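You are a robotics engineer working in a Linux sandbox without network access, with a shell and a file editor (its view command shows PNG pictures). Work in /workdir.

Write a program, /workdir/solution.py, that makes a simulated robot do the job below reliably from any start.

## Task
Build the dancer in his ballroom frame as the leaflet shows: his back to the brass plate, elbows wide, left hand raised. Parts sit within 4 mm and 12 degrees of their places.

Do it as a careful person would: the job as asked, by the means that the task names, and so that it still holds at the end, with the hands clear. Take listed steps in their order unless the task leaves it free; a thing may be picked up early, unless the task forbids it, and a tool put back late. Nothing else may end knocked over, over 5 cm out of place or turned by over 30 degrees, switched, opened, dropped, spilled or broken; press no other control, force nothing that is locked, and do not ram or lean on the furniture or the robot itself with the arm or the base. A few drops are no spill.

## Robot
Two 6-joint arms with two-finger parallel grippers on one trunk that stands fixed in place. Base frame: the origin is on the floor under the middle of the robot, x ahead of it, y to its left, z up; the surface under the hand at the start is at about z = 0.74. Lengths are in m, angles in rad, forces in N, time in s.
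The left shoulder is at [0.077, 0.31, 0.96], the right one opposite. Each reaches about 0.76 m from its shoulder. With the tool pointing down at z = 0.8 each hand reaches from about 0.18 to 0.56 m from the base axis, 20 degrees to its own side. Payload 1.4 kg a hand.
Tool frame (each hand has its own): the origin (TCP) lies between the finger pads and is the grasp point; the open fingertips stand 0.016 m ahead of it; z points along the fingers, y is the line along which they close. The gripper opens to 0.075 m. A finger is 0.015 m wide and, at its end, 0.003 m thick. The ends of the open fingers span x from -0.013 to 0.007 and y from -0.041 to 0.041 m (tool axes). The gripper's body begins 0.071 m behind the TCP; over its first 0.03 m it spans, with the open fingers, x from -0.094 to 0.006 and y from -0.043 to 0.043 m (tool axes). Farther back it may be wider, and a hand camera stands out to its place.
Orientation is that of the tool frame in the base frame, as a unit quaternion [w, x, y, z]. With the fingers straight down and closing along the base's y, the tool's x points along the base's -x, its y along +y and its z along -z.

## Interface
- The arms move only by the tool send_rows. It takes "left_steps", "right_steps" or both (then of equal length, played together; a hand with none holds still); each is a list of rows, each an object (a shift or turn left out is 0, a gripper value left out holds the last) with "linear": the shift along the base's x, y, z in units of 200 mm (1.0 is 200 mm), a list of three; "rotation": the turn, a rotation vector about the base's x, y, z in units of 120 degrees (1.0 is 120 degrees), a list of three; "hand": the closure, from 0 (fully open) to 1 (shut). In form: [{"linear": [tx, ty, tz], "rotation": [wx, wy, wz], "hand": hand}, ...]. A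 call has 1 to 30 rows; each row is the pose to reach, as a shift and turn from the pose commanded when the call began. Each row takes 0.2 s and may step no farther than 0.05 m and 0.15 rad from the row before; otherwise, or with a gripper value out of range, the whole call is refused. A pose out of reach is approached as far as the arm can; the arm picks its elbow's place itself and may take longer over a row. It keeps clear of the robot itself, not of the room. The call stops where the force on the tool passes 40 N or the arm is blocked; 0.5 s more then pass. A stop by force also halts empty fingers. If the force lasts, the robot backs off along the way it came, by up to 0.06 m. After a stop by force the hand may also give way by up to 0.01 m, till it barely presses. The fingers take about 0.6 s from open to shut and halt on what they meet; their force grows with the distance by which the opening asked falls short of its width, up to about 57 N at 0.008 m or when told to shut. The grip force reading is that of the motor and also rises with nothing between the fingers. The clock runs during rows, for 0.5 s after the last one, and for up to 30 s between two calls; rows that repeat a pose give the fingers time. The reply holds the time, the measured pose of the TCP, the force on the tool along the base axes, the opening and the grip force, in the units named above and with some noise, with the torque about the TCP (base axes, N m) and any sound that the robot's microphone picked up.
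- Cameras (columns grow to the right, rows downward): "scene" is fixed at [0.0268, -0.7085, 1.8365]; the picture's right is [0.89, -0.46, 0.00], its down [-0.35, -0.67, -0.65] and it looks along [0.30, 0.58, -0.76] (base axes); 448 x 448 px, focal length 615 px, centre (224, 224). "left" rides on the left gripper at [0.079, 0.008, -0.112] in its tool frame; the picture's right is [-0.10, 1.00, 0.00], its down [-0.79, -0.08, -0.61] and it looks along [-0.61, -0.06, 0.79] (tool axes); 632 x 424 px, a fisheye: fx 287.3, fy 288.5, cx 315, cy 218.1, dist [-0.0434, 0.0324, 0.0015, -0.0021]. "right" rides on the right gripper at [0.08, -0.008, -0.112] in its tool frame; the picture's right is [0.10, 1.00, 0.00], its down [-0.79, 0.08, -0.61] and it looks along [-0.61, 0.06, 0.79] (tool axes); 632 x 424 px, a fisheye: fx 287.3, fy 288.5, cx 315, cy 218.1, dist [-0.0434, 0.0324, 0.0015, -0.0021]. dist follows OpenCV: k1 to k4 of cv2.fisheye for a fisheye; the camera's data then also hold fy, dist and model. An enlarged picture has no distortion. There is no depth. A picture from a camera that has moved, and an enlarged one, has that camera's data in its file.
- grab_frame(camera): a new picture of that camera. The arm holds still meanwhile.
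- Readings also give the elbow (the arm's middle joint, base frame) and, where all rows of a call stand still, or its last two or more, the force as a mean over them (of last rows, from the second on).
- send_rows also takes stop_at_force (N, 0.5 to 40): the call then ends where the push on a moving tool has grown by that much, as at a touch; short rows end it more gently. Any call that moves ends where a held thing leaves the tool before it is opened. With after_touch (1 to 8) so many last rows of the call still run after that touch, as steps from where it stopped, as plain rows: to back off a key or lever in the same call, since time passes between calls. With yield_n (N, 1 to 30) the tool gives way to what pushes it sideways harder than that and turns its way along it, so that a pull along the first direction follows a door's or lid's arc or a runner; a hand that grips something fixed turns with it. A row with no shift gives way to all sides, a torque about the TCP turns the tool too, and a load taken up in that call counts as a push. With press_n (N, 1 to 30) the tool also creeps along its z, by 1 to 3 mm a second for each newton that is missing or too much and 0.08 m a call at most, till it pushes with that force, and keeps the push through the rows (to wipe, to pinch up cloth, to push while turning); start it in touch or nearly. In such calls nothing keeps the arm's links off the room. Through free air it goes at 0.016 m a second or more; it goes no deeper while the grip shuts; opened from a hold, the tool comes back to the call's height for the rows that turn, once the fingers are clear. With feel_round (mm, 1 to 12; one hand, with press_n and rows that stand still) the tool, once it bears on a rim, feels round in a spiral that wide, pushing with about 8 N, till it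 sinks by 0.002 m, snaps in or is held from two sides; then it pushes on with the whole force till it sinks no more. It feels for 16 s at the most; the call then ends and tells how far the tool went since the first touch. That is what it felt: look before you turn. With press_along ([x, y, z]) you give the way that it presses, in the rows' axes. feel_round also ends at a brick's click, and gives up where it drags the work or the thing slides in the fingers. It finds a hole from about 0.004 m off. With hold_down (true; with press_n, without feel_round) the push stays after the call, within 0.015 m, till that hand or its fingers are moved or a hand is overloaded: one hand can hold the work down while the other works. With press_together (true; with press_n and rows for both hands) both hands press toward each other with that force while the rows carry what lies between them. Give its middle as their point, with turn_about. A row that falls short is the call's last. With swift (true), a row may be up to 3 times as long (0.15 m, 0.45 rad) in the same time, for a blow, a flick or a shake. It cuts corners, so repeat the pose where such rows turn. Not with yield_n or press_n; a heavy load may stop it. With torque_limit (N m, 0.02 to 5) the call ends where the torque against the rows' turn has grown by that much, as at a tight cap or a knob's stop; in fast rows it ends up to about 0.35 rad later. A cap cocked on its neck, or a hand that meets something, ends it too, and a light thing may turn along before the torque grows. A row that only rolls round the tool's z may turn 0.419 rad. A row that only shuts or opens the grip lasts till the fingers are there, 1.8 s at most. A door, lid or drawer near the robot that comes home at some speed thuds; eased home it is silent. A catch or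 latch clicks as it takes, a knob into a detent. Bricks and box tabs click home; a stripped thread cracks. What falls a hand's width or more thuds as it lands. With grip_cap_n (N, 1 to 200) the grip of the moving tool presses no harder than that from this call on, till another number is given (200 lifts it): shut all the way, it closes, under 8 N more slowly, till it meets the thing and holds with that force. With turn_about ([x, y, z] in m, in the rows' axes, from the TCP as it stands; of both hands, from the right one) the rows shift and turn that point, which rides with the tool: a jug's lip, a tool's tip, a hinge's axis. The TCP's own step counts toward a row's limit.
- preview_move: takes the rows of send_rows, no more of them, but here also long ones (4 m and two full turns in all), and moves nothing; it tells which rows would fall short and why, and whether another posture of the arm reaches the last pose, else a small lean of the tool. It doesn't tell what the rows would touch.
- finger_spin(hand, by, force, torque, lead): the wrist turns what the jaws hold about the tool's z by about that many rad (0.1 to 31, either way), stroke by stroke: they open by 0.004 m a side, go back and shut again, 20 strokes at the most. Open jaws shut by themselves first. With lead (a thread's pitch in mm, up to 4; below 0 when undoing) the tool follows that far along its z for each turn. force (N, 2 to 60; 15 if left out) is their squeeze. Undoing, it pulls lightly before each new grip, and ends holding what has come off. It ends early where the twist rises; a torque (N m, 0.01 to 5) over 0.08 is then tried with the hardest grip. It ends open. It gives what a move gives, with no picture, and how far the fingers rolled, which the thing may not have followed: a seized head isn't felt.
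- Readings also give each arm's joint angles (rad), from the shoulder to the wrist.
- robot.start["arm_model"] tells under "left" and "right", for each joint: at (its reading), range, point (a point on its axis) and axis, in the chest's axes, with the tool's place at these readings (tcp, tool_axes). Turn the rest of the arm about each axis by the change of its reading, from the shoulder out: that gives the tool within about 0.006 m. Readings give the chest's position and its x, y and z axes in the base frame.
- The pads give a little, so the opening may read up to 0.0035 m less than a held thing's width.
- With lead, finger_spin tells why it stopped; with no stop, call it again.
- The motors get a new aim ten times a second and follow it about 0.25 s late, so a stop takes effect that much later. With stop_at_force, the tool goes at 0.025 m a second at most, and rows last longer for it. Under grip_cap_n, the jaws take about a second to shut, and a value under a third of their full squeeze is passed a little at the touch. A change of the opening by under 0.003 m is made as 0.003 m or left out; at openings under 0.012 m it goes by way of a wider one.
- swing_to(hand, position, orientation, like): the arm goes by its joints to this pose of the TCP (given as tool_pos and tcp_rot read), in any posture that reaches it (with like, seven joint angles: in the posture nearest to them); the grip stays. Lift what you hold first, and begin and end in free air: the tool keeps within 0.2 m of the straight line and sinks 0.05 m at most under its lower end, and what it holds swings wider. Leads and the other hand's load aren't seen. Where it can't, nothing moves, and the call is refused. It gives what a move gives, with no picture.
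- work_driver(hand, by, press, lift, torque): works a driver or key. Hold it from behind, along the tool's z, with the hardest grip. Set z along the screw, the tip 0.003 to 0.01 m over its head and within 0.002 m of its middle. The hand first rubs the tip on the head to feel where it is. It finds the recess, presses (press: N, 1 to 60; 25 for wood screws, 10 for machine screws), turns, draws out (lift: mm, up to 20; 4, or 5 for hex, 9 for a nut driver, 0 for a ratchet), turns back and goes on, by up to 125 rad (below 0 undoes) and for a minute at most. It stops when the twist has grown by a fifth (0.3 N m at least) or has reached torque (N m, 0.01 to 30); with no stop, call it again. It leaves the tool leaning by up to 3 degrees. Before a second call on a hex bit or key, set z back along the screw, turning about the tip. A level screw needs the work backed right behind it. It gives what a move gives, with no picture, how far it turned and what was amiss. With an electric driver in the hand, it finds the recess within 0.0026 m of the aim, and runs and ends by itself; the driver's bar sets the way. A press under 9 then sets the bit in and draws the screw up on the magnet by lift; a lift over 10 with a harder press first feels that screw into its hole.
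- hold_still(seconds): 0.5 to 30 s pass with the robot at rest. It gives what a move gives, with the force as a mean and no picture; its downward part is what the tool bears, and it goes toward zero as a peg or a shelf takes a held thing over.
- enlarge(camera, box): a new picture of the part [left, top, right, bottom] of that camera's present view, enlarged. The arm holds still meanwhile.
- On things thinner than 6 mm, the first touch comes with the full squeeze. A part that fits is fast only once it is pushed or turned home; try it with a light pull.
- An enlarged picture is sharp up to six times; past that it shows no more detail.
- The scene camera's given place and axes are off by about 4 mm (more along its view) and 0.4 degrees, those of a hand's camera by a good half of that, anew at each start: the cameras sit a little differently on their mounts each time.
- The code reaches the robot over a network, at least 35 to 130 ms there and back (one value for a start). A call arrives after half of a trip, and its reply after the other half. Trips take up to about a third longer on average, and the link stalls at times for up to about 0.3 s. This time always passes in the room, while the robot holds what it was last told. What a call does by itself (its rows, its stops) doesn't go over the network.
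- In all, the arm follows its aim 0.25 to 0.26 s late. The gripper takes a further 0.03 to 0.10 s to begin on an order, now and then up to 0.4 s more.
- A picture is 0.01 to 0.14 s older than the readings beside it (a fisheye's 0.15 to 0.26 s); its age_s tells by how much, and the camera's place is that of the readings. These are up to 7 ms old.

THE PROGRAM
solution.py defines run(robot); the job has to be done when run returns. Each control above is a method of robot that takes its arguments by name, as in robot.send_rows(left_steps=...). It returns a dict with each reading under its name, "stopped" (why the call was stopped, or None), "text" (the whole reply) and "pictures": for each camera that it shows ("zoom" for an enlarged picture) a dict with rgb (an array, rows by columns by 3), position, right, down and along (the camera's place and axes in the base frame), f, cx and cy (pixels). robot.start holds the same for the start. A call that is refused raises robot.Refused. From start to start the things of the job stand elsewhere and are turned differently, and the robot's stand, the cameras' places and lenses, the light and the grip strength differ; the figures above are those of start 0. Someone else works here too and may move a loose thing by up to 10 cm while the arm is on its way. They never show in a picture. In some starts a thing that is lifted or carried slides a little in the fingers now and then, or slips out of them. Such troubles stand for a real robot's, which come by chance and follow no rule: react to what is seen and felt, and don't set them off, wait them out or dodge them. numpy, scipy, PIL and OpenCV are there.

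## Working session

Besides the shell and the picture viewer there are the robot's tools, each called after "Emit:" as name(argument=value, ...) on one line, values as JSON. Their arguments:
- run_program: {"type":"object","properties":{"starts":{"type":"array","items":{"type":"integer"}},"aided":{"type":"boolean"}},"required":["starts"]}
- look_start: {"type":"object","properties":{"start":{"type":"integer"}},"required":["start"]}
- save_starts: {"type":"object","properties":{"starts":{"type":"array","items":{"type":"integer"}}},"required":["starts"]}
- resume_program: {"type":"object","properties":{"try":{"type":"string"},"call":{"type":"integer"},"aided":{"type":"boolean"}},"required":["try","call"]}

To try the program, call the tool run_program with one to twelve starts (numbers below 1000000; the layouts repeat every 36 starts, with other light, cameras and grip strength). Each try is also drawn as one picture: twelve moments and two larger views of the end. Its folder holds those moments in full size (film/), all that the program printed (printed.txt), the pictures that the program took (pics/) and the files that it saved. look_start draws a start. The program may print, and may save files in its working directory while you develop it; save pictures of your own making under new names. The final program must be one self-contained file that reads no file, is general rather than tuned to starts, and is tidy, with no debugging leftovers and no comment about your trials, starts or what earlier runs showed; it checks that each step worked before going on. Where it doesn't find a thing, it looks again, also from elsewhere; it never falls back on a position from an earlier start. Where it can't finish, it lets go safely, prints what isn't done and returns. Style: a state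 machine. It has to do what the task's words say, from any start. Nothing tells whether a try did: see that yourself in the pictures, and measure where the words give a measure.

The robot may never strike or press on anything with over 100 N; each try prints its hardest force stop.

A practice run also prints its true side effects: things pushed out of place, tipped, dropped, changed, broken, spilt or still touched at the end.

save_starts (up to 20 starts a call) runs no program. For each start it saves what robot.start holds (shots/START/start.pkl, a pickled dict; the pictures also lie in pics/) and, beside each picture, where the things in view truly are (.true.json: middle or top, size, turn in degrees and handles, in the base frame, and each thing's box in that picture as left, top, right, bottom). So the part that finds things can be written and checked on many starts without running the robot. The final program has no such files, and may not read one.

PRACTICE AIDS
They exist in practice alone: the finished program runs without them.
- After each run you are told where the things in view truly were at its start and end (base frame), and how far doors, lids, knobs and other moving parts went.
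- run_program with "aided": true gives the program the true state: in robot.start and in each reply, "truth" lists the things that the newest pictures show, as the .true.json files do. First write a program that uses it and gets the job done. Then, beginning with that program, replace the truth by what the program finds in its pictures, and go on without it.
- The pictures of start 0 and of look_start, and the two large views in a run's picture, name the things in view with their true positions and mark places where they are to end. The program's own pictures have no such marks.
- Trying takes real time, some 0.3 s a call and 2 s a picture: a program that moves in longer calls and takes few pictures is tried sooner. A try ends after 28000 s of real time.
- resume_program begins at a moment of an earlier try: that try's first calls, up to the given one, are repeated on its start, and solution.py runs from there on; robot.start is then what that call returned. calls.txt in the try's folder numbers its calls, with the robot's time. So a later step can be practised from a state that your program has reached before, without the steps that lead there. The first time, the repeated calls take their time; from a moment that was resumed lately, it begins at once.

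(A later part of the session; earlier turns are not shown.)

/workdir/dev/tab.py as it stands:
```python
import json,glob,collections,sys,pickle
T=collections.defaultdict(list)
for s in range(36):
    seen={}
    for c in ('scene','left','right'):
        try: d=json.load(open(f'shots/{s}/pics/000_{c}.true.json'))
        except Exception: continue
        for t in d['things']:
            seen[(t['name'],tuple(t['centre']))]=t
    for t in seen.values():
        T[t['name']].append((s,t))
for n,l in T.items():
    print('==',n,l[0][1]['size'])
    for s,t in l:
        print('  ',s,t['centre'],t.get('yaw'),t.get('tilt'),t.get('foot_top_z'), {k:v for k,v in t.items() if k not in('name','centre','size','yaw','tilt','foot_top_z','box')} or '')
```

Emit:
run_program(starts=[0])

```text
start 0: the program crashed; ended at 49 s after 55 calls; force stops 0; side effects: none; picture: runs/004_start0/film.png
truly, at the start (base frame, m): figure plinth middle [0.384, 0.175, 0.822], turned -106.0 degrees; toy shoe middle [0.278, 0.451, 0.753], turned -116.0 degrees; toy shoe middle [0.339, 0.007, 0.755], turned -5.0 degrees; pelvis block middle [0.54, 0.38, 0.785], turned -90.0 degrees; chest block middle [0.54, -0.025, 0.795], turned -90.0 degrees; waist ring middle [0.368, 0.556, 0.751], turned 71.0 degrees; waist ring middle [0.277, -0.161, 0.751], turned -46.0 degrees; left scapula middle [0.44, 0.348, 0.754], turned -11.0 degrees; right scapula middle [0.457, -0.018, 0.775], turned -90.0 degrees; upper arm middle [0.388, 0.392, 0.757], turned 90.0 degrees; upper arm middle [0.388, -0.027, 0.757], turned -90.0 degrees; raised forearm middle [0.459, 0.464, 0.777], turned -169.0 degrees; level forearm middle [0.352, -0.214, 0.749], turned -6.0 degrees; raised hand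 middle [0.459, 0.541, 0.766], turned 88.0 degrees; level hand middle [0.422, -0.187, 0.758], turned 45.0 degrees; neck ring middle [0.377, 0.463, 0.753], turned -58.0 degrees
truly, at the end (base frame, m): figure plinth middle [0.384, 0.175, 0.822], turned -106.0 degrees; toy shoe middle [0.278, 0.451, 0.753], turned -116.0 degrees; toy shoe middle [0.339, 0.007, 0.755], turned -5.0 degrees; pelvis block middle [0.54, 0.38, 0.785], turned -90.0 degrees; chest block middle [0.54, -0.025, 0.795], turned -90.0 degrees; waist ring middle [0.368, 0.556, 0.751], turned 71.0 degrees; waist ring middle [0.277, -0.161, 0.751], turned -46.0 degrees; left scapula middle [0.44, 0.348, 0.754], turned -11.0 degrees; right scapula middle [0.457, -0.018, 0.775], turned -90.0 degrees; upper arm middle [0.388, 0.392, 0.757], turned 90.0 degrees; upper arm middle [0.388, -0.027, 0.757], turned -90.0 degrees; raised forearm middle [0.459, 0.464, 0.777], turned -169.0 degrees; level forearm middle [0.352, -0.214, 0.749], turned -6.0 degrees; raised hand middle [0.459, 0.541, 0.766], turned 88.0 degrees; level hand middle [0.422, -0.187, 0.758], turned 45.0 degrees; neck ring middle [0.377, 0.463, 0.753], turned -58.0 degrees
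[-0.49, 0.175, 0.0, 1.71, 1.271, 1.583, -0.489] None 0.59
(2, -1) 39.2 [0.2928, 0.4502, 0.9616] [-0.008, -0.001, 1.0, 0.003] [3.1, 2.2, 1.6] [-0.49, 0.175, 0.0, 1.71, 1.267, 1.583, -0.489] None 0.84
hold 41.8 [0.2928, 0.4501, 0.9615] [-0.008, -0.001, 1.0, 0.003] [2.0, 1.3, 0.1] [-0.49, 0.175, 0.0, 1.71, 1.267, 1.583, -0.489] None 2.64
clock: 41.8
left_tool_pos: [0.2928, 0.4501, 0.9615]
left_tcp_rot: [-0.008, -0.001, 1.0, 0.003]
left_ft_force: [2.0, 1.3, 0.1]
left_mean force: [2.71, 2.19, 1.38]
left_ft_torque: [-0.03, 0.03, -0.04]
left_opening: 0.0751
left_gripper_force: 0.0
left_joint angles: [-0.49, 0.175, 0.0, 1.71, 1.267, 1.583, -0.489]
left_elbow: [0.118, 0.331, 1.22]
right_tool_pos: [0.2891, -0.167, 1.017]
right_tcp_rot: [0.001, 0.0, 1.0, 0.004]
right_ft_force: [0.4, -0.6, -1.0]
right_mean force: [0.09, 0.05, 0.0]
right_ft_torque: [-0.01, -0.03, -0.03]
right_opening: 0.0751
right_gripper_force: 0.0
right_joint angles: [0.45, 0.126, 0.0, 1.545, 1.468, 1.564, 0.45]
right_elbow: [0.108, -0.2771, 1.222]
chest position: [-0.0, 0.0, 0.9602]
chest axes: [[1.0, 0.0, 0.0], [0.0, 1.0, 0.0], [0.0, 0.0, 1.0]]
long 48.4 [0.3506, 0.4504, 0.9623] [-0.002, -0.001, 1.0, 0.005] [-5.2, -1.5, -1.9] [-0.417, 0.367, 0.0, 1.461, 1.312, 1.581, -0.415] None 6.13
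taken ['stopped', 'text', 'taken', 'pictures'] 2.572500228881836
4.66 times; it has an f, cx and cy of its own ['stopped', 'text', '4.66 times; it has an f, cx and cy of its own', 'pictures'] 1.5062930583953857
left hand would fall short: row 1 (row 1: joint 4 at its end (1 is at the shoulder); short by 0.149 m and 0.0 rad; no clear posture reaches the last pose from here) ['stopped', 'text', 'left hand would fall short', 'pictures'] 0.26026058197021484
Traceback (most recent call last):
  File "solution.py", line 20, in run
    t=time.time();r=robot.swing_to(hand='left',position=[0.35,0.3,1.1],orientation=[0,0.707,0,0.707]);print(r['text'],list(r.keys()),time.time()-t)
                    ~~~~~~~~~~~~~~^^^^^^^^^^^^^^^^^^^^^^^^^^^^^^^^^^^^^^^^^^^^^^^^^^^^^^^^^^^^^^^^^^^
Refused: it found no way there; nothing moved
```

```bash
cd /workdir; cat runs/004*/printed.txt | cut -c1-220
```

```text
/workdir/runs/004_start0 2 True
clock: 0.8
left_tool_pos: [0.2882, 0.4492, 0.9621]
left_tcp_rot: [-0.004, -0.001, 1.0, 0.005]
left_ft_force: [-6.4, -2.0, -2.9]
left_ft_torque: [0.01, -0.06, -0.03]
left_opening: 0.0751
left_gripper_force: 0.2
left_joint angles: [-0.496, 0.15, 0.0, 1.737, 1.257, 1.583, -0.494]
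left_elbow: [0.1121, 0.3279, 1.2211]
right_tool_pos: [0.2891, -0.1671, 1.017]
right_tcp_rot: [0.001, 0.001, 1.0, 0.004]
right_ft_force: [-0.1, 0.0, -0.7]
right_ft_torque: [0.0, -0.01, -0.02]
right_opening: 0.0751
right_gripper_force: 0.1
right_joint angles: [0.449, 0.126, 0.0, 1.545, 1.468, 1.564, 0.45]
right_elbow: [0.108, -0.2771, 1.222]
left joints allow a turn about the tool's z of: [1.571, -2.618]
chest position: [-0.0, 0.0, 0.9602]
chest axes: [[1.0, 0.0, 0.0], [0.0, 1.0, 0.0], [0.0, 0.0, 1.0]] ['stopped', 'text', 'clock', 'left_tool_pos', 'left_tcp_rot', 'left_ft_force', 'left_ft_torque', 'left_opening', 'left_gripper_force', 'left_joint angles', 
(0, 1) 1.6 [0.2905, 0.4499, 0.9617] [-0.003, -0.001, 1.0, 0.005] [-4.8, -2.4, -1.4] [-0.492, 0.157, 0.0, 1.73, 1.255, 1.583, -0.492] None 0.92
(0, 1) 2.4 [0.2918, 0.4498, 0.9616] [-0.003, 0.0, 1.0, 0.005] [-4.1, -0.9, -1.7] [-0.49, 0.161, 0.0, 1.724, 1.257, 1.583, -0.49] None 0.59
(0, 1) 3.2 [0.293, 0.4497, 0.9616] [-0.003, 0.0, 1.0, 0.005] [-3.8, -1.2, -2.0] [-0.489, 0.166, 0.0, 1.721, 1.257, 1.583, -0.489] None 0.73
(0, 1) 4.0 [0.2944, 0.4499, 0.9609] [-0.003, -0.001, 1.0, 0.005] [-4.4, -0.5, -2.0] [-0.487, 0.171, 0.0, 1.717, 1.255, 1.583, -0.487] None 0.69
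(0, 1) 4.8 [0.2957, 0.4498, 0.9618] [-0.003, -0.001, 1.0, 0.005] [-3.8, -1.9, -2.0] [-0.485, 0.175, 0.0, 1.709, 1.258, 1.583, -0.485] None 0.84
(0, 1) 5.6 [0.2968, 0.4498, 0.9615] [-0.003, -0.001, 1.0, 0.005] [-4.5, -1.4, -3.4] [-0.483, 0.178, 0.0, 1.705, 1.258, 1.583, -0.483] None 0.83
(0, 1) 6.4 [0.2976, 0.45, 0.9615] [-0.003, -0.001, 1.0, 0.006] [-4.2, -1.0, -1.8] [-0.483, 0.18, 0.0, 1.702, 1.258, 1.583, -0.482] None 1.36
(0, 1) 7.3 [0.2993, 0.4503, 0.9617] [-0.003, -0.001, 1.0, 0.005] [-4.3, -1.0, -2.9] [-0.482, 0.187, 0.0, 1.696, 1.26, 1.583, -0.48] None 0.83
(0, -1) 8.1 [0.2993, 0.4505, 0.9617] [-0.003, -0.001, 1.0, 0.005] [-2.7, -0.5, -1.5] [-0.482, 0.185, 0.0, 1.695, 1.26, 1.583, -0.48] None 0.79
(0, -1) 8.9 [0.2993, 0.4506, 0.9618] [-0.003, -0.001, 1.0, 0.006] [-1.4, -0.1, 0.0] [-0.482, 0.185, 0.0, 1.695, 1.26, 1.583, -0.48] None 0.58
(0, -1) 9.7 [0.2993, 0.4507, 0.9619] [-0.002, -0.001, 1.0, 0.006] [2.7, 1.8, 0.9] [-0.483, 0.185, 0.0, 1.695, 1.258, 1.583, -0.48] None 0.56
(0, -1) 10.5 [0.2992, 0.4507, 0.9619] [-0.003, -0.001, 1.0, 0.006] [0.6, 1.0, 1.2] [-0.483, 0.185, 0.0, 1.695, 1.26, 1.583, -0.48] None 0.58
(0, -1) 11.2 [0.2981, 0.4508, 0.9615] [-0.003, -0.002, 1.0, 0.005] [4.1, 0.9, 2.1] [-0.485, 0.185, 0.0, 1.698, 1.26, 1.583, -0.482] None 0.64
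(0, -1) 12.0 [0.2973, 0.4503, 0.9607] [-0.004, -0.002, 1.0, 0.004] [3.6, 2.8, 0.9] [-0.485, 0.185, 0.0, 1.702, 1.26, 1.583, -0.482] None 1.05
(0, -1) 12.8 [0.2954, 0.4499, 0.9604] [-0.006, -0.003, 1.0, 0.003] [4.0, 1.6, 1.7] [-0.487, 0.18, 0.0, 1.709, 1.26, 1.583, -0.482] None 0.58
(0, -1) 13.7 [0.2953, 0.4499, 0.9604] [-0.006, -0.003, 1.0, 0.003] [4.2, 1.7, 1.3] [-0.487, 0.18, 0.0, 1.709, 1.26, 1.583, -0.482] None 0.78
(1, 1) 14.5 [0.294, 0.4503, 0.9599] [-0.008, -0.004, 1.0, 0.003] [-0.2, -1.0, -1.8] [-0.489, 0.18, 0.0, 1.712, 1.26, 1.583, -0.483] None 0.77
(1, 1) 15.3 [0.2934, 0.4514, 0.96] [-0.007, -0.004, 1.0, 0.003] [3.6, 0.6, 0.3] [-0.494, 0.18, 0.0, 1.712, 1.26, 1.583, -0.487] None 0.78
(1, 1) 16.1 [0.2934, 0.4514, 0.96] [-0.007, -0.004, 1.0, 0.003] [1.4, -0.5, -0.8] [-0.494, 0.18, 0.0, 1.712, 1.26, 1.583, -0.487] None 0.77
(1, 1) 16.9 [0.293, 0.4524, 0.96] [-0.007, -0.004, 1.0, 0.003] [0.4, -0.4, -0.5] [-0.497, 0.18, 0.0, 1.712, 1.26, 1.583, -0.49] None 0.81
(1, 1) 17.6 [0.2925, 0.4534, 0.9598] [-0.008, -0.004, 1.0, 0.003] [-3.9, -2.6, -1.7] [-0.501, 0.18, 0.0, 1.712, 1.26, 1.583, -0.494] None 1.28
(1, 1) 18.4 [0.2922, 0.4539, 0.9599] [-0.007, -0.004, 1.0, 0.003] [-0.4, -1.3, -1.2] [-0.503, 0.18, 0.0, 1.712, 1.26, 1.583, -0.496] None 0.78
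(1, 1) 19.2 [0.2918, 0.4547, 0.9599] [-0.007, -0.004, 1.0, 0.003] [-0.3, -1.2, -1.6] [-0.506, 0.18, 0.0, 1.712, 1.26, 1.583, -0.499] None 0.78
(1, 1) 20.1 [0.2911, 0.4559, 0.9597] [-0.007, -0.004, 1.0, 0.003] [-2.2, -1.1, -1.5] [-0.51, 0.18, 0.0, 1.712, 1.26, 1.583, -0.503] None 0.61
(1, -1) 20.9 [0.2912, 0.4559, 0.9598] [-0.007, -0.004, 1.0, 0.003] [-1.0, -2.0, -2.2] [-0.51, 0.18, 0.0, 1.712, 1.26, 1.583, -0.503] None 0.61
(1, -1) 21.7 [0.2915, 0.4555, 0.9598] [-0.007, -0.002, 1.0, 0.003] [-0.6, -2.6, -1.6] [-0.508, 0.18, 0.0, 1.71, 1.26, 1.583, -0.501] None 0.69
(1, -1) 22.5 [0.2919, 0.4547, 0.96] [-0.007, -0.002, 1.0, 0.003] [0.5, -0.7, -1.9] [-0.506, 0.18, 0.0, 1.71, 1.26, 1.583, -0.501] None 0.79
(1, -1) 23.3 [0.2923, 0.4542, 0.96] [-0.007, -0.002, 1.0, 0.003] [0.4, 1.0, -0.5] [-0.503, 0.18, 0.0, 1.71, 1.26, 1.583, -0.501] None 1.04
(1, -1) 24.1 [0.2922, 0.4542, 0.96] [-0.007, -0.002, 1.0, 0.003] [1.0, 0.7, -0.8] [-0.503, 0.18, 0.0, 1.71, 1.26, 1.583, -0.501] None 0.67
(1, -1) 24.9 [0.2929, 0.4528, 0.9602] [-0.007, -0.001, 1.0, 0.003] [4.3, 3.1, 1.6] [-0.497, 0.178, 0.0, 1.712, 1.26, 1.583, -0.496] None 0.94
(1, -1) 25.7 [0.2933, 0.4525, 0.9601] [-0.006, 0.0, 1.0, 0.004] [2.0, 2.2, 0.3] [-0.496, 0.178, 0.0, 1.712, 1.258, 1.583, -0.496] None 1.02
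(1, -1) 26.5 [0.2937, 0.4514, 0.9599] [-0.007, 0.0, 1.0, 0.003] [3.9, 2.9, 1.4] [-0.492, 0.178, 0.0, 1.712, 1.258, 1.583, -0.492] None 0.84
(2, 1) 27.3 [0.2936, 0.4513, 0.96] [-0.007, 0.0, 1.0, 0.003] [2.1, 1.9, 0.3] [-0.492, 0.178, 0.0, 1.712, 1.26, 1.583, -0.492] None 0.77
(2, 1) 28.1 [0.2934, 0.4512, 0.9601] [-0.007, 0.0, 1.0, 0.003] [1.2, 1.9, 0.7] [-0.492, 0.178, 0.0, 1.712, 1.262, 1.583, -0.492] None 0.75
(2, 1) 28.9 [0.2925, 0.4505, 0.9608] [-0.009, 0.0, 1.0, 0.003] [-1.0, -1.2, -2.6] [-0.492, 0.178, 0.0, 1.712, 1.265, 1.583, -0.492] None 1.34
(2, 1) 29.7 [0.2918, 0.45, 0.9612] [-0.01, 0.0, 1.0, 0.002] [0.1, 0.6, -1.5] [-0.492, 0.178, 0.0, 1.712, 1.271, 1.583, -0.492] None 0.7
(2, 1) 30.4 [0.2917, 0.4496, 0.9612] [-0.011, 0.0, 1.0, 0.001] [-1.0, 1.0, -2.9] [-0.49, 0.178, 0.0, 1.71, 1.272, 1.583, -0.49] None 0.84
(2, 1) 31.2 [0.2913, 0.4494, 0.962] [-0.012, 0.0, 1.0, 0.001] [-2.2, 0.7, -3.4] [-0.49, 0.176, 0.0, 1.709, 1.276, 1.583, -0.489] None 0.86
(2, 1) 32.1 [0.2911, 0.4496, 0.9625] [-0.012, -0.001, 1.0, 0.001] [-0.9, 0.4, -2.8] [-0.492, 0.176, 0.0, 1.707, 1.279, 1.583, -0.49] None 0.75
(2, 1) 32.9 [0.2911, 0.4495, 0.9641] [-0.012, -0.001, 1.0, 0.001] [-1.4, 0.5, -3.4] [-0.49, 0.176, 0.0, 1.7, 1.285, 1.583, -0.49] None 0.62
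(2, -1) 33.6 [0.2912, 0.4496, 0.9642] [-0.011, -0.001, 1.0, 0.001] [-0.9, 0.5, -2.8] [-0.49, 0.176, 0.0, 1.7, 1.285, 1.583, -0.49] None 0.6
(2, -1) 34.4 [0.2918, 0.4497, 0.964] [-0.011, -0.001, 1.0, 0.002] [2.6, 1.9, -0.3] [-0.49, 0.176, 0.0, 1.7, 1.283, 1.583, -0.489] None 1.42
(2, -1) 35.2 [0.2919, 0.4499, 0.9639] [-0.011, -0.001, 1.0, 0.002] [1.7, 0.7, -0.2] [-0.49, 0.176, 0.0, 1.7, 1.281, 1.583, -0.489] None 0.82
(2, -1) 36.0 [0.292, 0.4498, 0.9639] [-0.011, -0.001, 1.0, 0.002] [2.4, 0.7, -0.1] [-0.49, 0.176, 0.0, 1.7, 1.281, 1.583, -0.489] None 0.81
(2, -1) 36.8 [0.2926, 0.4498, 0.964] [-0.009, -0.001, 1.0, 0.003] [3.1, 2.7, 1.7] [-0.49, 0.176, 0.0, 1.7, 1.279, 1.583, -0.489] None 0.81
(2, -1) 37.6 [0.2923, 0.4498, 0.963] [-0.009, -0.001, 1.0, 0.003] [4.5, 2.3, 1.2] [-0.49, 0.175, 0.0, 1.705, 1.274, 1.583, -0.489] None 0.8
(2, -1) 38.4 [0.2922, 0.45, 0.9619] [-0.009, -0.001, 1.0, 0.003] [3.3, 2.4, 2.2] [-0.49, 0.175, 0.0, 1.71, 1.271, 1.583, -0.489] None 0.59
(2, -1) 39.2 [0.2928, 0.4502, 0.9616] [-0.008, -0.001, 1.0, 0.003] [3.1, 2.2, 1.6] [-0.49, 0.175, 0.0, 1.71, 1.267, 1.583, -0.489] None 0.84
hold 41.8 [0.2928, 0.4501, 0.9615] [-0.008, -0.001, 1.0, 0.003] [2.0, 1.3, 0.1] [-0.49, 0.175, 0.0, 1.71, 1.267, 1.583, -0.489] None 2.64
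clock: 41.8
left_tool_pos: [0.2928, 0.4501, 0.9615]
left_tcp_rot: [-0.008, -0.001, 1.0, 0.003]
left_ft_force: [2.0, 1.3, 0.1]
left_mean force: [2.71, 2.19, 1.38]
left_ft_torque: [-0.03, 0.03, -0.04]
left_opening: 0.0751
left_gripper_force: 0.0
left_joint angles: [-0.49, 0.175, 0.0, 1.71, 1.267, 1.583, -0.489]
left_elbow: [0.118, 0.331, 1.22]
right_tool_pos: [0.2891, -0.167, 1.017]
right_tcp_rot: [0.001, 0.0, 1.0, 0.004]
right_ft_force: [0.4, -0.6, -1.0]
right_mean force: [0.09, 0.05, 0.0]
right_ft_torque: [-0.01, -0.03, -0.03]
right_opening: 0.0751
right_gripper_force: 0.0
right_joint angles: [0.45, 0.126, 0.0, 1.545, 1.468, 1.564, 0.45]
right_elbow: [0.108, -0.2771, 1.222]
chest position: [-0.0, 0.0, 0.9602]
chest axes: [[1.0, 0.0, 0.0], [0.0, 1.0, 0.0], [0.0, 0.0, 1.0]]
long 48.4 [0.3506, 0.4504, 0.9623] [-0.002, -0.001, 1.0, 0.005] [-5.2, -1.5, -1.9] [-0.417, 0.367, 0.0, 1.461, 1.312, 1.581, -0.415] None 6.13
taken ['stopped', 'text', 'taken', 'pictures'] 2.572500228881836
4.66 times; it has an f, cx and cy of its own ['stopped', 'text', '4.66 times; it has an f, cx and cy of its own', 'pictures'] 1.5062930583953857
left hand would fall short: row 1 (row 1: joint 4 at its end (1 is at the shoulder); short by 0.149 m and 0.0 rad; no clear posture reaches the last pose from here) ['stopped', 'text', 'left hand would fall short', 'pict
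Traceback (most recent call last):
  File "solution.py", line 20, in run
    t=time.time();r=robot.swing_to(hand='left',position=[0.35,0.3,1.1],orientation=[0,0.707,0,0.707]);print(r['text'],list(r.keys()),time.time()-t)
                    ~~~~~~~~~~~~~~^^^^^^^^^^^^^^^^^^^^^^^^^^^^^^^^^^^^^^^^^^^^^^^^^^^^^^^^^^^^^^^^^^^
Refused: it found no way there; nothing moved
```

```bash
cd /workdir
cat > dev/a_geom.py <<'EOF'
import time

import cv2
import numpy as np
from scipy import ndimage
from scipy.spatial import ConvexHull, cKDTree
from scipy.spatial.transform import Rotation

cv2.setNumThreads(1)
MM = 0.001
DEG = np.pi / 180
EX, EY, EZ = np.eye(3)


# ---------------------------------------------------------------- poses (4 x 4 matrices)

def unit(v):
    v = np.asarray(v, float)
    return v / (np.linalg.norm(v, axis=-1, keepdims=True) + 1e-12)


def turn(vector):
    """Rotation matrices of rotation vectors."""
    vector = np.asarray(vector, float)
    if vector.ndim == 1:
        return cv2.Rodrigues(vector)[0]
    return Rotation.from_rotvec(vector).as_matrix()


def turn_vector(matrix):
    return Rotation.from_matrix(matrix).as_rotvec()


def pose(rotation=None, position=(0, 0, 0)):
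    rotation = np.eye(3) if rotation is None else np.asarray(rotation, float)
    position = np.asarray(position, float)
    out = np.zeros(np.broadcast_shapes(rotation.shape[:-2], position.shape[:-1]) + (4, 4))
    out[..., :3, :3] = rotation
    out[..., :3, 3] = position
    out[..., 3, 3] = 1
    return out


def inverse(T):
    back = np.swapaxes(T[..., :3, :3], -1, -2)
    return pose(back, -(back @ T[..., :3, 3:])[..., 0])


def apply(T, points):
    points = np.asarray(points, float)
    if T.ndim == 2:
        return points @ T[:3, :3].T + T[:3, 3]
    return points @ np.swapaxes(T[..., :3, :3], -1, -2) + T[..., None, :3, 3]


def shifted(T, offset):
    out = T.copy()
    out[..., :3, 3] += offset
    return out


def gap(A, B):
    """Distance and angle between two poses."""
    cosine = (np.einsum('...ij,...ij->...', A[..., :3, :3], B[..., :3, :3]) - 1) / 2
    return np.linalg.norm(A[..., :3, 3] - B[..., :3, 3], axis=-1), np.arccos(np.clip(cosine, -1, 1))


def frame(z, x_hint):
    """Rotation with the given z axis and an x axis as near to the hint as can be."""
    z = unit(z)
    y = unit(np.cross(z, x_hint))
    return np.stack([np.cross(y, z), y, np.broadcast_to(z, y.shape)], -1)


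def about(axis, angle):
    """Rotation matrices about a coordinate axis (0, 1 or 2) for an array of angles."""
    angle = np.asarray(angle, float)
    out = np.zeros(angle.shape + (3, 3))
    i, j = (axis + 1) % 3, (axis + 2) % 3
    out[..., axis, axis] = 1
    out[..., i, i] = out[..., j, j] = np.cos(angle)
    out[..., j, i] = np.sin(angle)
    out[..., i, j] = -np.sin(angle)
    return out


# ---------------------------------------------------------------- arm kinematics
# Joints: base, shoulder, elbow, wrist pitch, wrist yaw, roll. At zero the upper arm stands up
# and the forearm and the tool point ahead.

BASE = {'left': np.array([0.06, 0.3, 0.96]), 'right': np.array([0.06, -0.3, 0.96])}
JOINT_AXES = (2, 1, 1, 1, 2, 0)
JOINT_OFFSETS = np.array([[0, 0, 0], [0.02, 0, 0], [0, 0, 0.264], [0.245, 0, 0.06], [0.074, 0, 0], [0, 0, 0]])
FLANGE_TO_TOOL = pose([[0, 0, 1], [0, 1, 0], [-1, 0, 0]], [0.1663, 0, -0.044])
JOINT_LOW = np.array([-2.2, -1.536, -1.536, -1.536, -1.536, -2.059])
JOINT_HIGH = np.array([2.2, 2.059, 1.483, 1.536, 1.536, 2.059])


def links(side, q):
    """Poses of the six links and of the tool for joint angles of shape (..., 6)."""
    q = np.asarray(q, float)
    T = pose(position=BASE[side])
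    out = []
    for j in range(6):
        T = T @ pose(about(JOINT_AXES[j], q[..., j]), JOINT_OFFSETS[j])
        out.append(T)
    return out + [T @ FLANGE_TO_TOOL]


def forward(side, q):
    return links(side, q)[-1]


def solve_joints(side, T):
    """Joint angles for tool poses, and how far (rad) each solution keeps from the arm's limits."""
    flange = T @ inverse(FLANGE_TO_TOOL)
    wrist = flange[..., :3, 3] - BASE[side]
    base = np.arctan2(wrist[..., 1], wrist[..., 0])
    R = about(2, -base) @ flange[..., :3, :3]
    pitch = np.arctan2(-R[..., 2, 0], R[..., 0, 0])
    pitch = np.where(pitch < -2, pitch + 2 * np.pi, pitch)
    yaw = np.arcsin(np.clip(R[..., 1, 0], -1, 1))
    roll = np.arctan2(-R[..., 1, 2], R[..., 1, 1])
    r = np.hypot(wrist[..., 0], wrist[..., 1]) - 0.02 - 0.074 * np.cos(pitch)
    z = wrist[..., 2] + 0.074 * np.sin(pitch)
    upper, fore = 0.264, np.hypot(0.245, 0.06)
    cosine = (r * r + z * z - upper ** 2 - fore ** 2) / (2 * upper * fore)
    bend = np.arccos(np.clip(cosine, -1, 1))
    shoulder = np.arctan2(r, z) - np.arctan2(fore * np.sin(bend), upper + fore * np.cos(bend))
    elbow = bend - np.arctan2(0.245, 0.06)
    q = np.stack([base, shoulder, elbow, pitch - shoulder - elbow, yaw, roll], -1)
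    margin = np.minimum(q - JOINT_LOW, JOINT_HIGH - q).min(-1)
    return q, np.minimum(margin, np.where(cosine < 1, (bend - 0.35) / 2, -1))


def jacobian(side, q, point):
    """Motion (shift, then turn) of a point that rides on the hand, for each joint."""
    frames = links(side, q)
    axes = np.array([frames[j][:3, JOINT_AXES[j]] for j in range(6)])
    origins = np.array([frames[j][:3, 3] for j in range(6)])
    return np.vstack([np.cross(axes, point - origins).T, axes.T])
EOF
cat > dev/ex.py <<'EOF'
"""exploration helpers"""
import pickle,json
from a_geom import *
CAM={'left':pose(np.array([[-0.10,1,0],[-0.79,-0.08,-0.61],[-0.61,-0.06,0.79]]).T,[0.079,0.008,-0.112]),
     'right':pose(np.array([[0.10,1,0],[-0.79,0.08,-0.61],[-0.61,0.06,0.79]]).T,[0.08,-0.008,-0.112])}
for k in CAM: CAM[k][:3,:3]=Rotation.from_matrix(CAM[k][:3,:3]).as_matrix()
def read(r,side):
    w,x,y,z=r[side+'_tcp_rot']
    return pose(Rotation.from_quat([x,y,z,w]).as_matrix(),r[side+'_tool_pos'])
def fish(v):
    th=np.arctan2(np.hypot(v[0],v[1]),v[2]);d=th*(1-0.0434*th**2+0.0324*th**4+0.0015*th**6-0.0021*th**8)
    u=unit(v[:2])*d
    return np.array([315+287.3*u[0],218.1+288.5*u[1]])
class Ex:
    def __init__(s,robot):
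        s.robot=robot;s.r=robot.start;s.cmd={h:read(s.r,h) for h in CAM};s.log=[];s.pics=[]
    def q(s,h): return solve_joints(h,s.cmd[h])[0]
    def meas(s,h): return read(s.r,h)
    def rows(s,paths,hand=None,**kw):
        n=max(len(p) for p in paths.values())
        i=0
        while i<n:
            m=min(15,n-i);a={}
            for h,p in paths.items():
                rows=[]
                for k in range(i,i+m):
                    T=p[min(k,len(p)-1)]
                    row={'linear':((T[:3,3]-s.cmd[h][:3,3])/0.2).tolist(),'rotation':(turn_vector(T[:3,:3]@s.cmd[h][:3,:3].T)/(120*DEG)).tolist()}
                    if hand is not None: row['hand']=hand
                    rows.append(row)
                a[h+'_steps']=rows;s.cmd[h]=T
            s.r=s.robot.send_rows(**a,**kw);i+=m
            s.log.append((dict(s.cmd),{k:v for k,v in s.r.items() if k!='pictures'}))
            if s.r['stopped'] or 'short' in s.r['text']:
                print('STOP',s.r['stopped'],[l for l in s.r['text'].split('\n') if 'short' in l])
                for h in paths: s.cmd[h]=s.meas(h)
                return False
        return True
    def jpath(s,h,qs):
        out=[];q0=s.q(h)
        for q1 in qs:
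            n=1
            while True:
                P=forward(h,q0+np.linspace(0,1,n+1)[:,None]*(q1-q0));d,a=gap(P[1:],P[:-1])
                if d.max()<0.048 and a.max()<0.145: break
                n+=1
            out+=list(P[1:]);q0=q1
        return out
    def line(s,h,T,step=0.04):
        A=s.cmd[h];d,a=gap(A,T);n=int(max(d/step,a/0.14))+1;w=turn_vector(T[:3,:3]@A[:3,:3].T)
        return [pose(turn(w*k/n)@A[:3,:3],A[:3,3]+(T[:3,3]-A[:3,3])*k/n) for k in range(1,n+1)]
    def snap(s,h,tag,at=None,size=None):
        if at is None: p=s.robot.grab_frame(camera=h)['pictures'][h]
        else:
            if h=='scene':
                c=s.robot.start['pictures']['scene'];v=np.array([c['right'],c['down'],c['along']])@(at-c['position']);u=v[:2]/v[2]*c['f']+224;w=size/2*c['f']/v[2];W=H=448
            else:
                v=apply(inverse(s.meas(h)@CAM[h]),at);u=fish(v);w=size/2*287/np.linalg.norm(v);W,H=632,424
            box=[int(max(0,u[0]-w)),int(max(0,u[1]-w)),int(min(W,u[0]+w)),int(min(H,u[1]+w))]
            p=s.robot.enlarge(camera=h,box=box)['pictures']['zoom']
        p=dict(p);p.update(tag=tag,cam=h,read={k:v for k,v in s.r.items() if k not in('pictures','text')});s.pics.append(p);return p
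    def save(s):
        pickle.dump(dict(log=s.log,pics=s.pics),open('data.pkl','wb'))
GP=np.array([[0,y,0.016] for y in(-.045,.045)]+[[x,y,z] for x in(-.1,.01) for y in(-.06,.06) for z in(-.07,-.16)]+[[x,y,z] for x in(.06,.11) for y in(-.03,.03) for z in(-.09,-.14)])
def view(h,target,az,el,dist,free,q0):
    """best joint angles from which the camera sees target from azimuth az, elevation el"""
    d=np.array([np.cos(az)*np.cos(el),np.sin(az)*np.cos(el),np.sin(el)]);best=None
    C=[]
    for up in (8,16,24):
        for roll in np.arange(0,360,10)*DEG:
            for dd in dist:
                C.append(pose(frame(-d,[0.3,0.9,0.1])@about(2,roll)@about(0,-up*DEG),target+d*dd)@inverse(CAM[h]))
    C=np.array(C);q,m=solve_joints(h,C);P=apply(C,GP)
    ok=(m>0.1)&free(P).all(1)
    if not ok.any(): return None
    cost=np.abs(q-q0).max(1)+20*np.linalg.norm((C@CAM[h])[:,:3,3]-target,axis=1)+100*~ok
    return q[np.argmin(cost)]
EOF
cd dev; python3 -c "
from ex import *
np.set_printoptions(precision=4,suppress=True)
d=pickle.load(open('../shots/0/start.pkl','rb'))
for h in CAM:
    T=read(d,h);q,m=solve_joints(h,T);print(q,m,d[h+'_joint angles'],gap(forward(h,q),T))
    p=d['pictures'][h];C=pose(np.array([p['right'],p['down'],p['along']]).T,p['position'])
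out={h:[] for h in CAM}
for s in range(18):
  d=pickle.load(open(f'../shots/{s}/start.pkl','rb'))
  for h in CAM:
    p=d['pictures'][h];C=pose(np.array([p['right'],p['down'],p['along']]).T,p['position']);out[h].append(inverse(read(d,h))@C)
for h in CAM: print(np.mean(out[h],0),np.std(out[h],0))
"
```

```text
[0.5221 0.0999 0.2238 1.2501 0.0109 0.5181] 0.2859446346730963 [-0.52, 0.101, 0.0, 1.794, 1.25, 1.583, -0.517] (np.float64(2.3551386880256624e-16), np.float64(0.0))
[ 0.4502  0.1242 -0.0249  1.4662  0.0063  0.4502] 0.06978905218023113 [0.45, 0.126, 0.0, 1.545, 1.468, 1.564, 0.45] (np.float64(7.850462293418876e-17), np.float64(0.0))
[[-0.098  -0.7868 -0.6094  0.0794]
 [ 0.9952 -0.0776 -0.0598  0.0078]
 [-0.0003 -0.6123  0.7906 -0.1116]
 [ 0.      0.      0.      1.    ]] [[0.001  0.001  0.0012 0.0005]
 [0.0001 0.0009 0.0016 0.0006]
 [0.0015 0.0013 0.001  0.0002]
 [0.     0.     0.     0.    ]]
[[ 0.0973 -0.787  -0.6093  0.0796]
 [ 0.9953  0.0769  0.0597 -0.008 ]
 [-0.0002 -0.6122  0.7907 -0.1122]
 [ 0.      0.      0.      1.    ]] [[0.0009 0.0007 0.001  0.0008]
 [0.0001 0.0011 0.0012 0.0008]
 [0.0013 0.0009 0.0007 0.0002]
 [0.     0.     0.     0.    ]]
```

```bash
cd /workdir; python3 -c "
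from PIL import Image
im=Image.new('RGB',(316*6,212*6))
for i in range(18):
    for k,c in enumerate(('right','left')):
        im.paste(Image.open(f'shots/{i}/pics/000_{c}.png').crop((158,60,474,272)),((i%3*2+k)*316,(i//3)*212))
im.save('/tmp/b.png')
import json,numpy as np
for n,px in (('006',[(252,205),(600,115)]),('007',[(511,360)]),('005',[(104,539),(89,754)])):
    c=json.load(open(f'runs/003_start0/pics/{n}_zoom.json'))
    for u,v in px:
        d=np.array(c['along'])+np.array(c['right'])*(u/2-c['cx'])/c['f']+np.array(c['down'])*(v/2-c['cy'])/c['f']
        print(n,(np.array(c['position'])+d*(0.742-c['position'][2])/d[2]).round(3))
"
```

```text
006 [0.397 0.623 0.742]
006 [0.557 0.609 0.742]
007 [ 0.467 -0.069  0.742]
005 [ 0.598 -0.163  0.742]
005 [ 0.553 -0.221  0.742]
```

View /tmp/b.png

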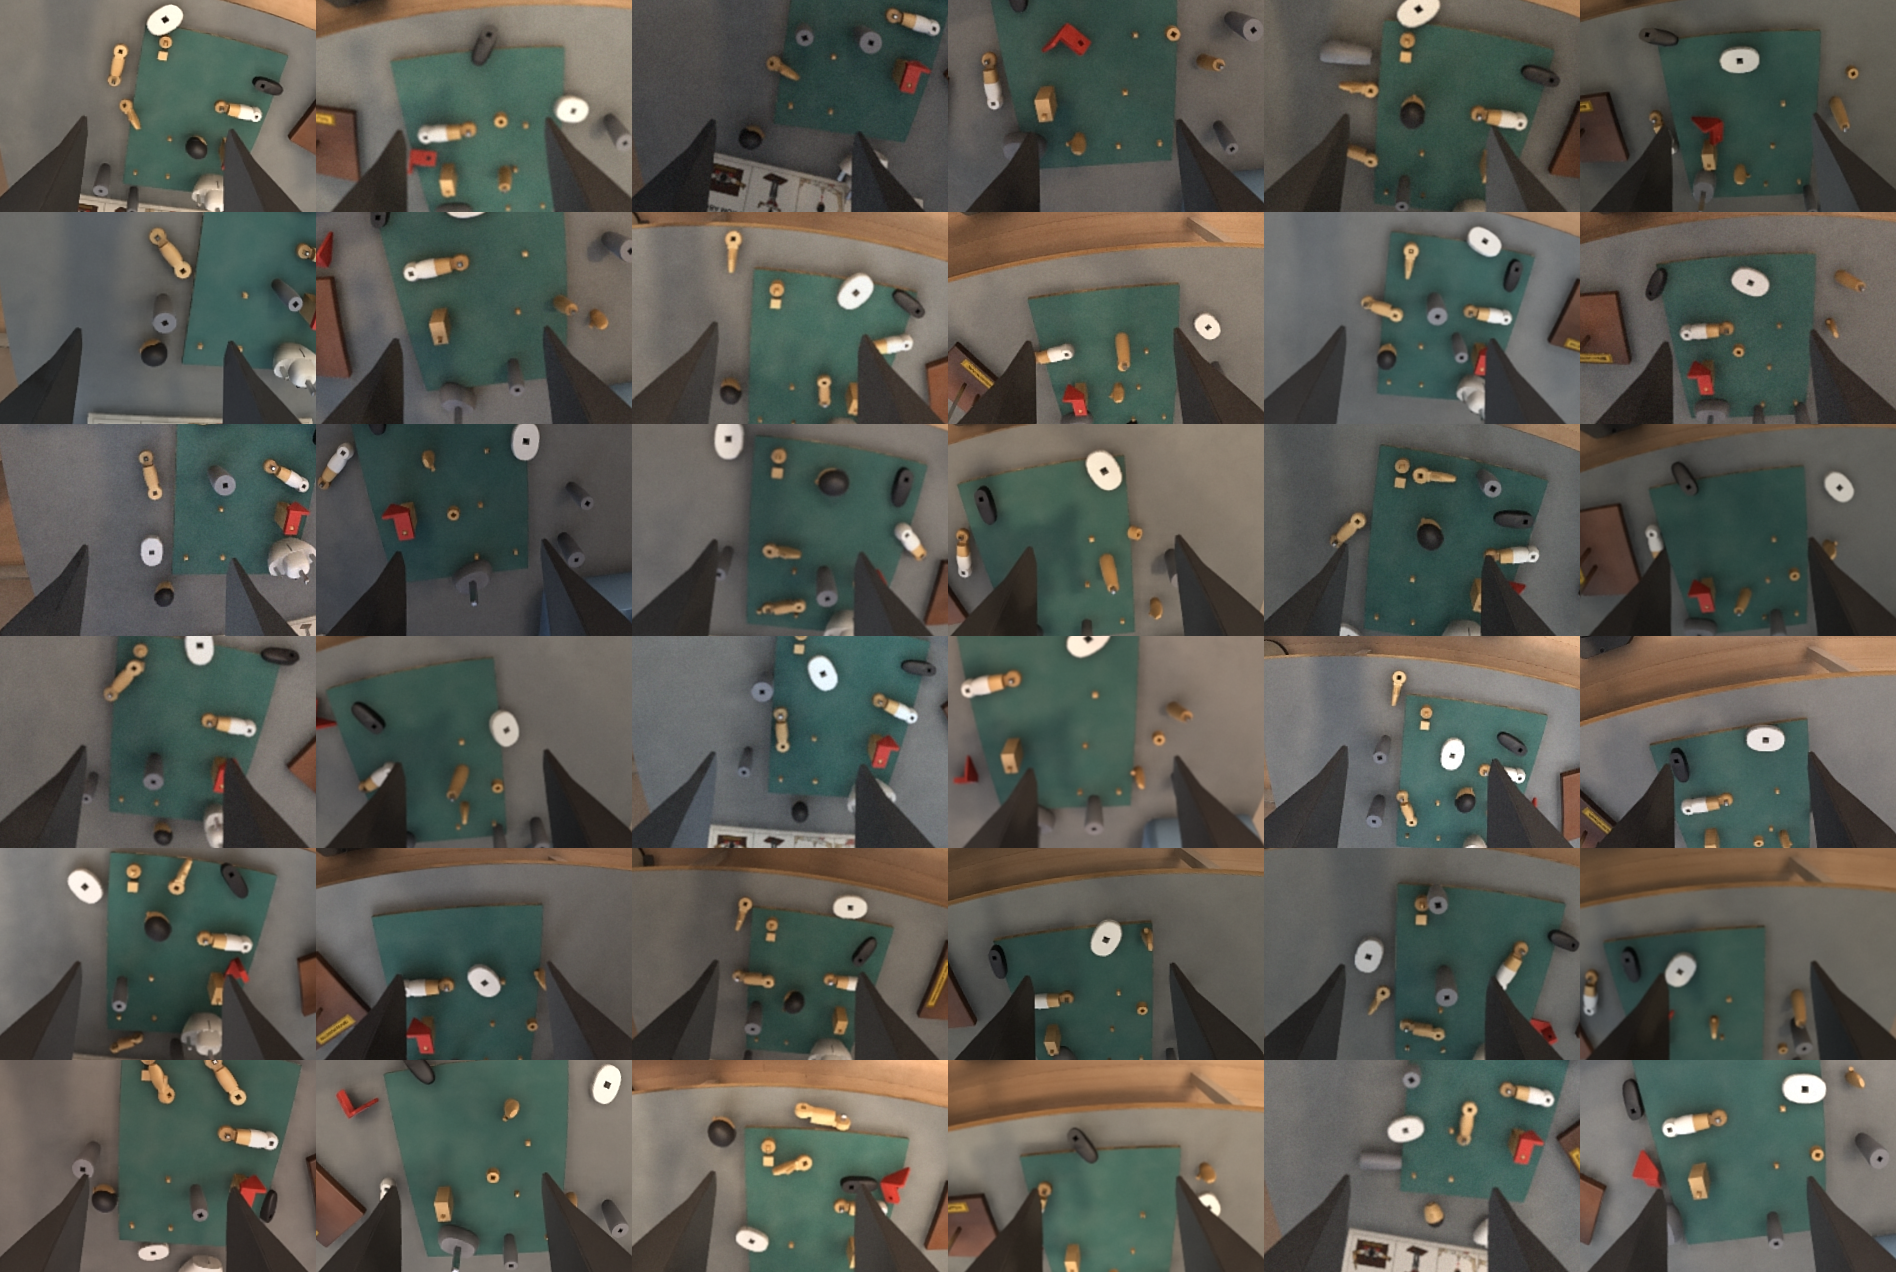

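```bash
cd /workdir; cat > solution.py <<'EOF'
import sys,os;sys.path.insert(0,'/workdir/dev')
from ex import *
def run(robot):
    t0=time.time();print('begin',t0)
    S=int(os.getcwd().split('start')[-1])
    e=Ex(robot);things={}
    for c in ('scene','left','right'):
        for t in json.load(open(f'/workdir/shots/{S}/pics/000_{c}.true.json'))['things']: things[(t['name'],tuple(t['centre']))]=t
    things=list(things.values());pl=[t for t in things if 'plinth' in t['name']][0]
    ch=[t for t in things if 'chest' in t['name']][0]['centre']
    if S==0: things+=[dict(name='head',centre=[.462,-.073,.762],size=[.04],yaw=0),dict(name='shin',centre=[.598,-.163,.77],size=[.07],yaw=0),dict(name='thigh',centre=[.553,-.221,.77],size=[.07],yaw=0)]
    xl={0:.62,11:.67,17:.53,12:.62}[S]
    def free(P):
        near=np.linalg.norm(P[...,:2]-pl['centre'][:2],axis=-1)<0.09
        nc=np.linalg.norm(P[...,:2]-ch[:2],axis=-1)<0.09
        return (P[...,2]>np.where(near,0.94,np.where(nc,0.87,0.835)))&((P[...,0]<xl)|(P[...,2]>1.05)|((P[...,1]>0.25)&(P[...,2]>0.9)))&((P[...,0]>0.2)|(P[...,2]>1.0))
    want={0:{'right':['shoe','chest','waist','scap','upper','level','head','shin','thigh'],'left':['plinth','pelvis']},
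          11:{'right':['chest','scap','level'],'left':['shoe','pelvis','scap','upper','raised','neck','plinth']},
          17:{'right':['chest'],'left':['raised forearm']},12:{'right':['scap','level fore'],'left':['pelvis']}}[S]
    jobs={}
    for h in CAM:
        jobs[h]=[];q0=e.q(h)
        for t in things:
            if not any(w in t['name'] for w in want[h]) or (t['centre'][1]>0.15)!=(h=='left') and 'plinth' not in t['name']: continue
            c=np.array(t['centre']);n=0
            for az,els in [(180,[86,75,65])]+[(t['yaw']+k*90,[12,20,30,45]) for k in range(4)]:
                for el in els:
                    q=view(h,c,az*DEG,el*DEG,[.22,.26,.3] if 'plinth' not in t['name'] else [.33,.38],free,q0)
                    if q is not None:
                        jobs[h].append((q,t,f"{t['name']}|{az%360:.0f}|{el}"));q0=q;break
    print({h:len(j) for h,j in jobs.items()})
    home={h:solve_joints(h,pose(np.diag([-1,1,-1.]),[.3,BASE[h][1],1.0]))[0] for h in CAM}
    for i in range(max(map(len,jobs.values()))):
        paths={}
        for h in CAM:
            if i>=len(jobs[h]):
                if i==len(jobs[h]): paths[h]=e.jpath(h,[home[h]])
                continue
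            q=jobs[h][i][0];p=e.jpath(h,[q])
            if not free(apply(np.array(p),GP)+[0,0,.01]).all():
                up=lambda q:q-[0,.35,0,0,0,0]
                p=e.jpath(h,[up(e.q(h)),up(q),q])
            paths[h]=p
        e.rows(paths)
        for h in CAM:
            if i<len(jobs[h]):
                q,t,tag=jobs[h][i];e.snap(h,tag,np.array(t['centre']),max(t['size'])*1.15+0.045)
                if i%3==0 or 'plinth' in tag: e.snap(h,tag+'|full')
    e.save();print('end',time.time(),time.time()-t0)
EOF
```

```text
(no output)
```

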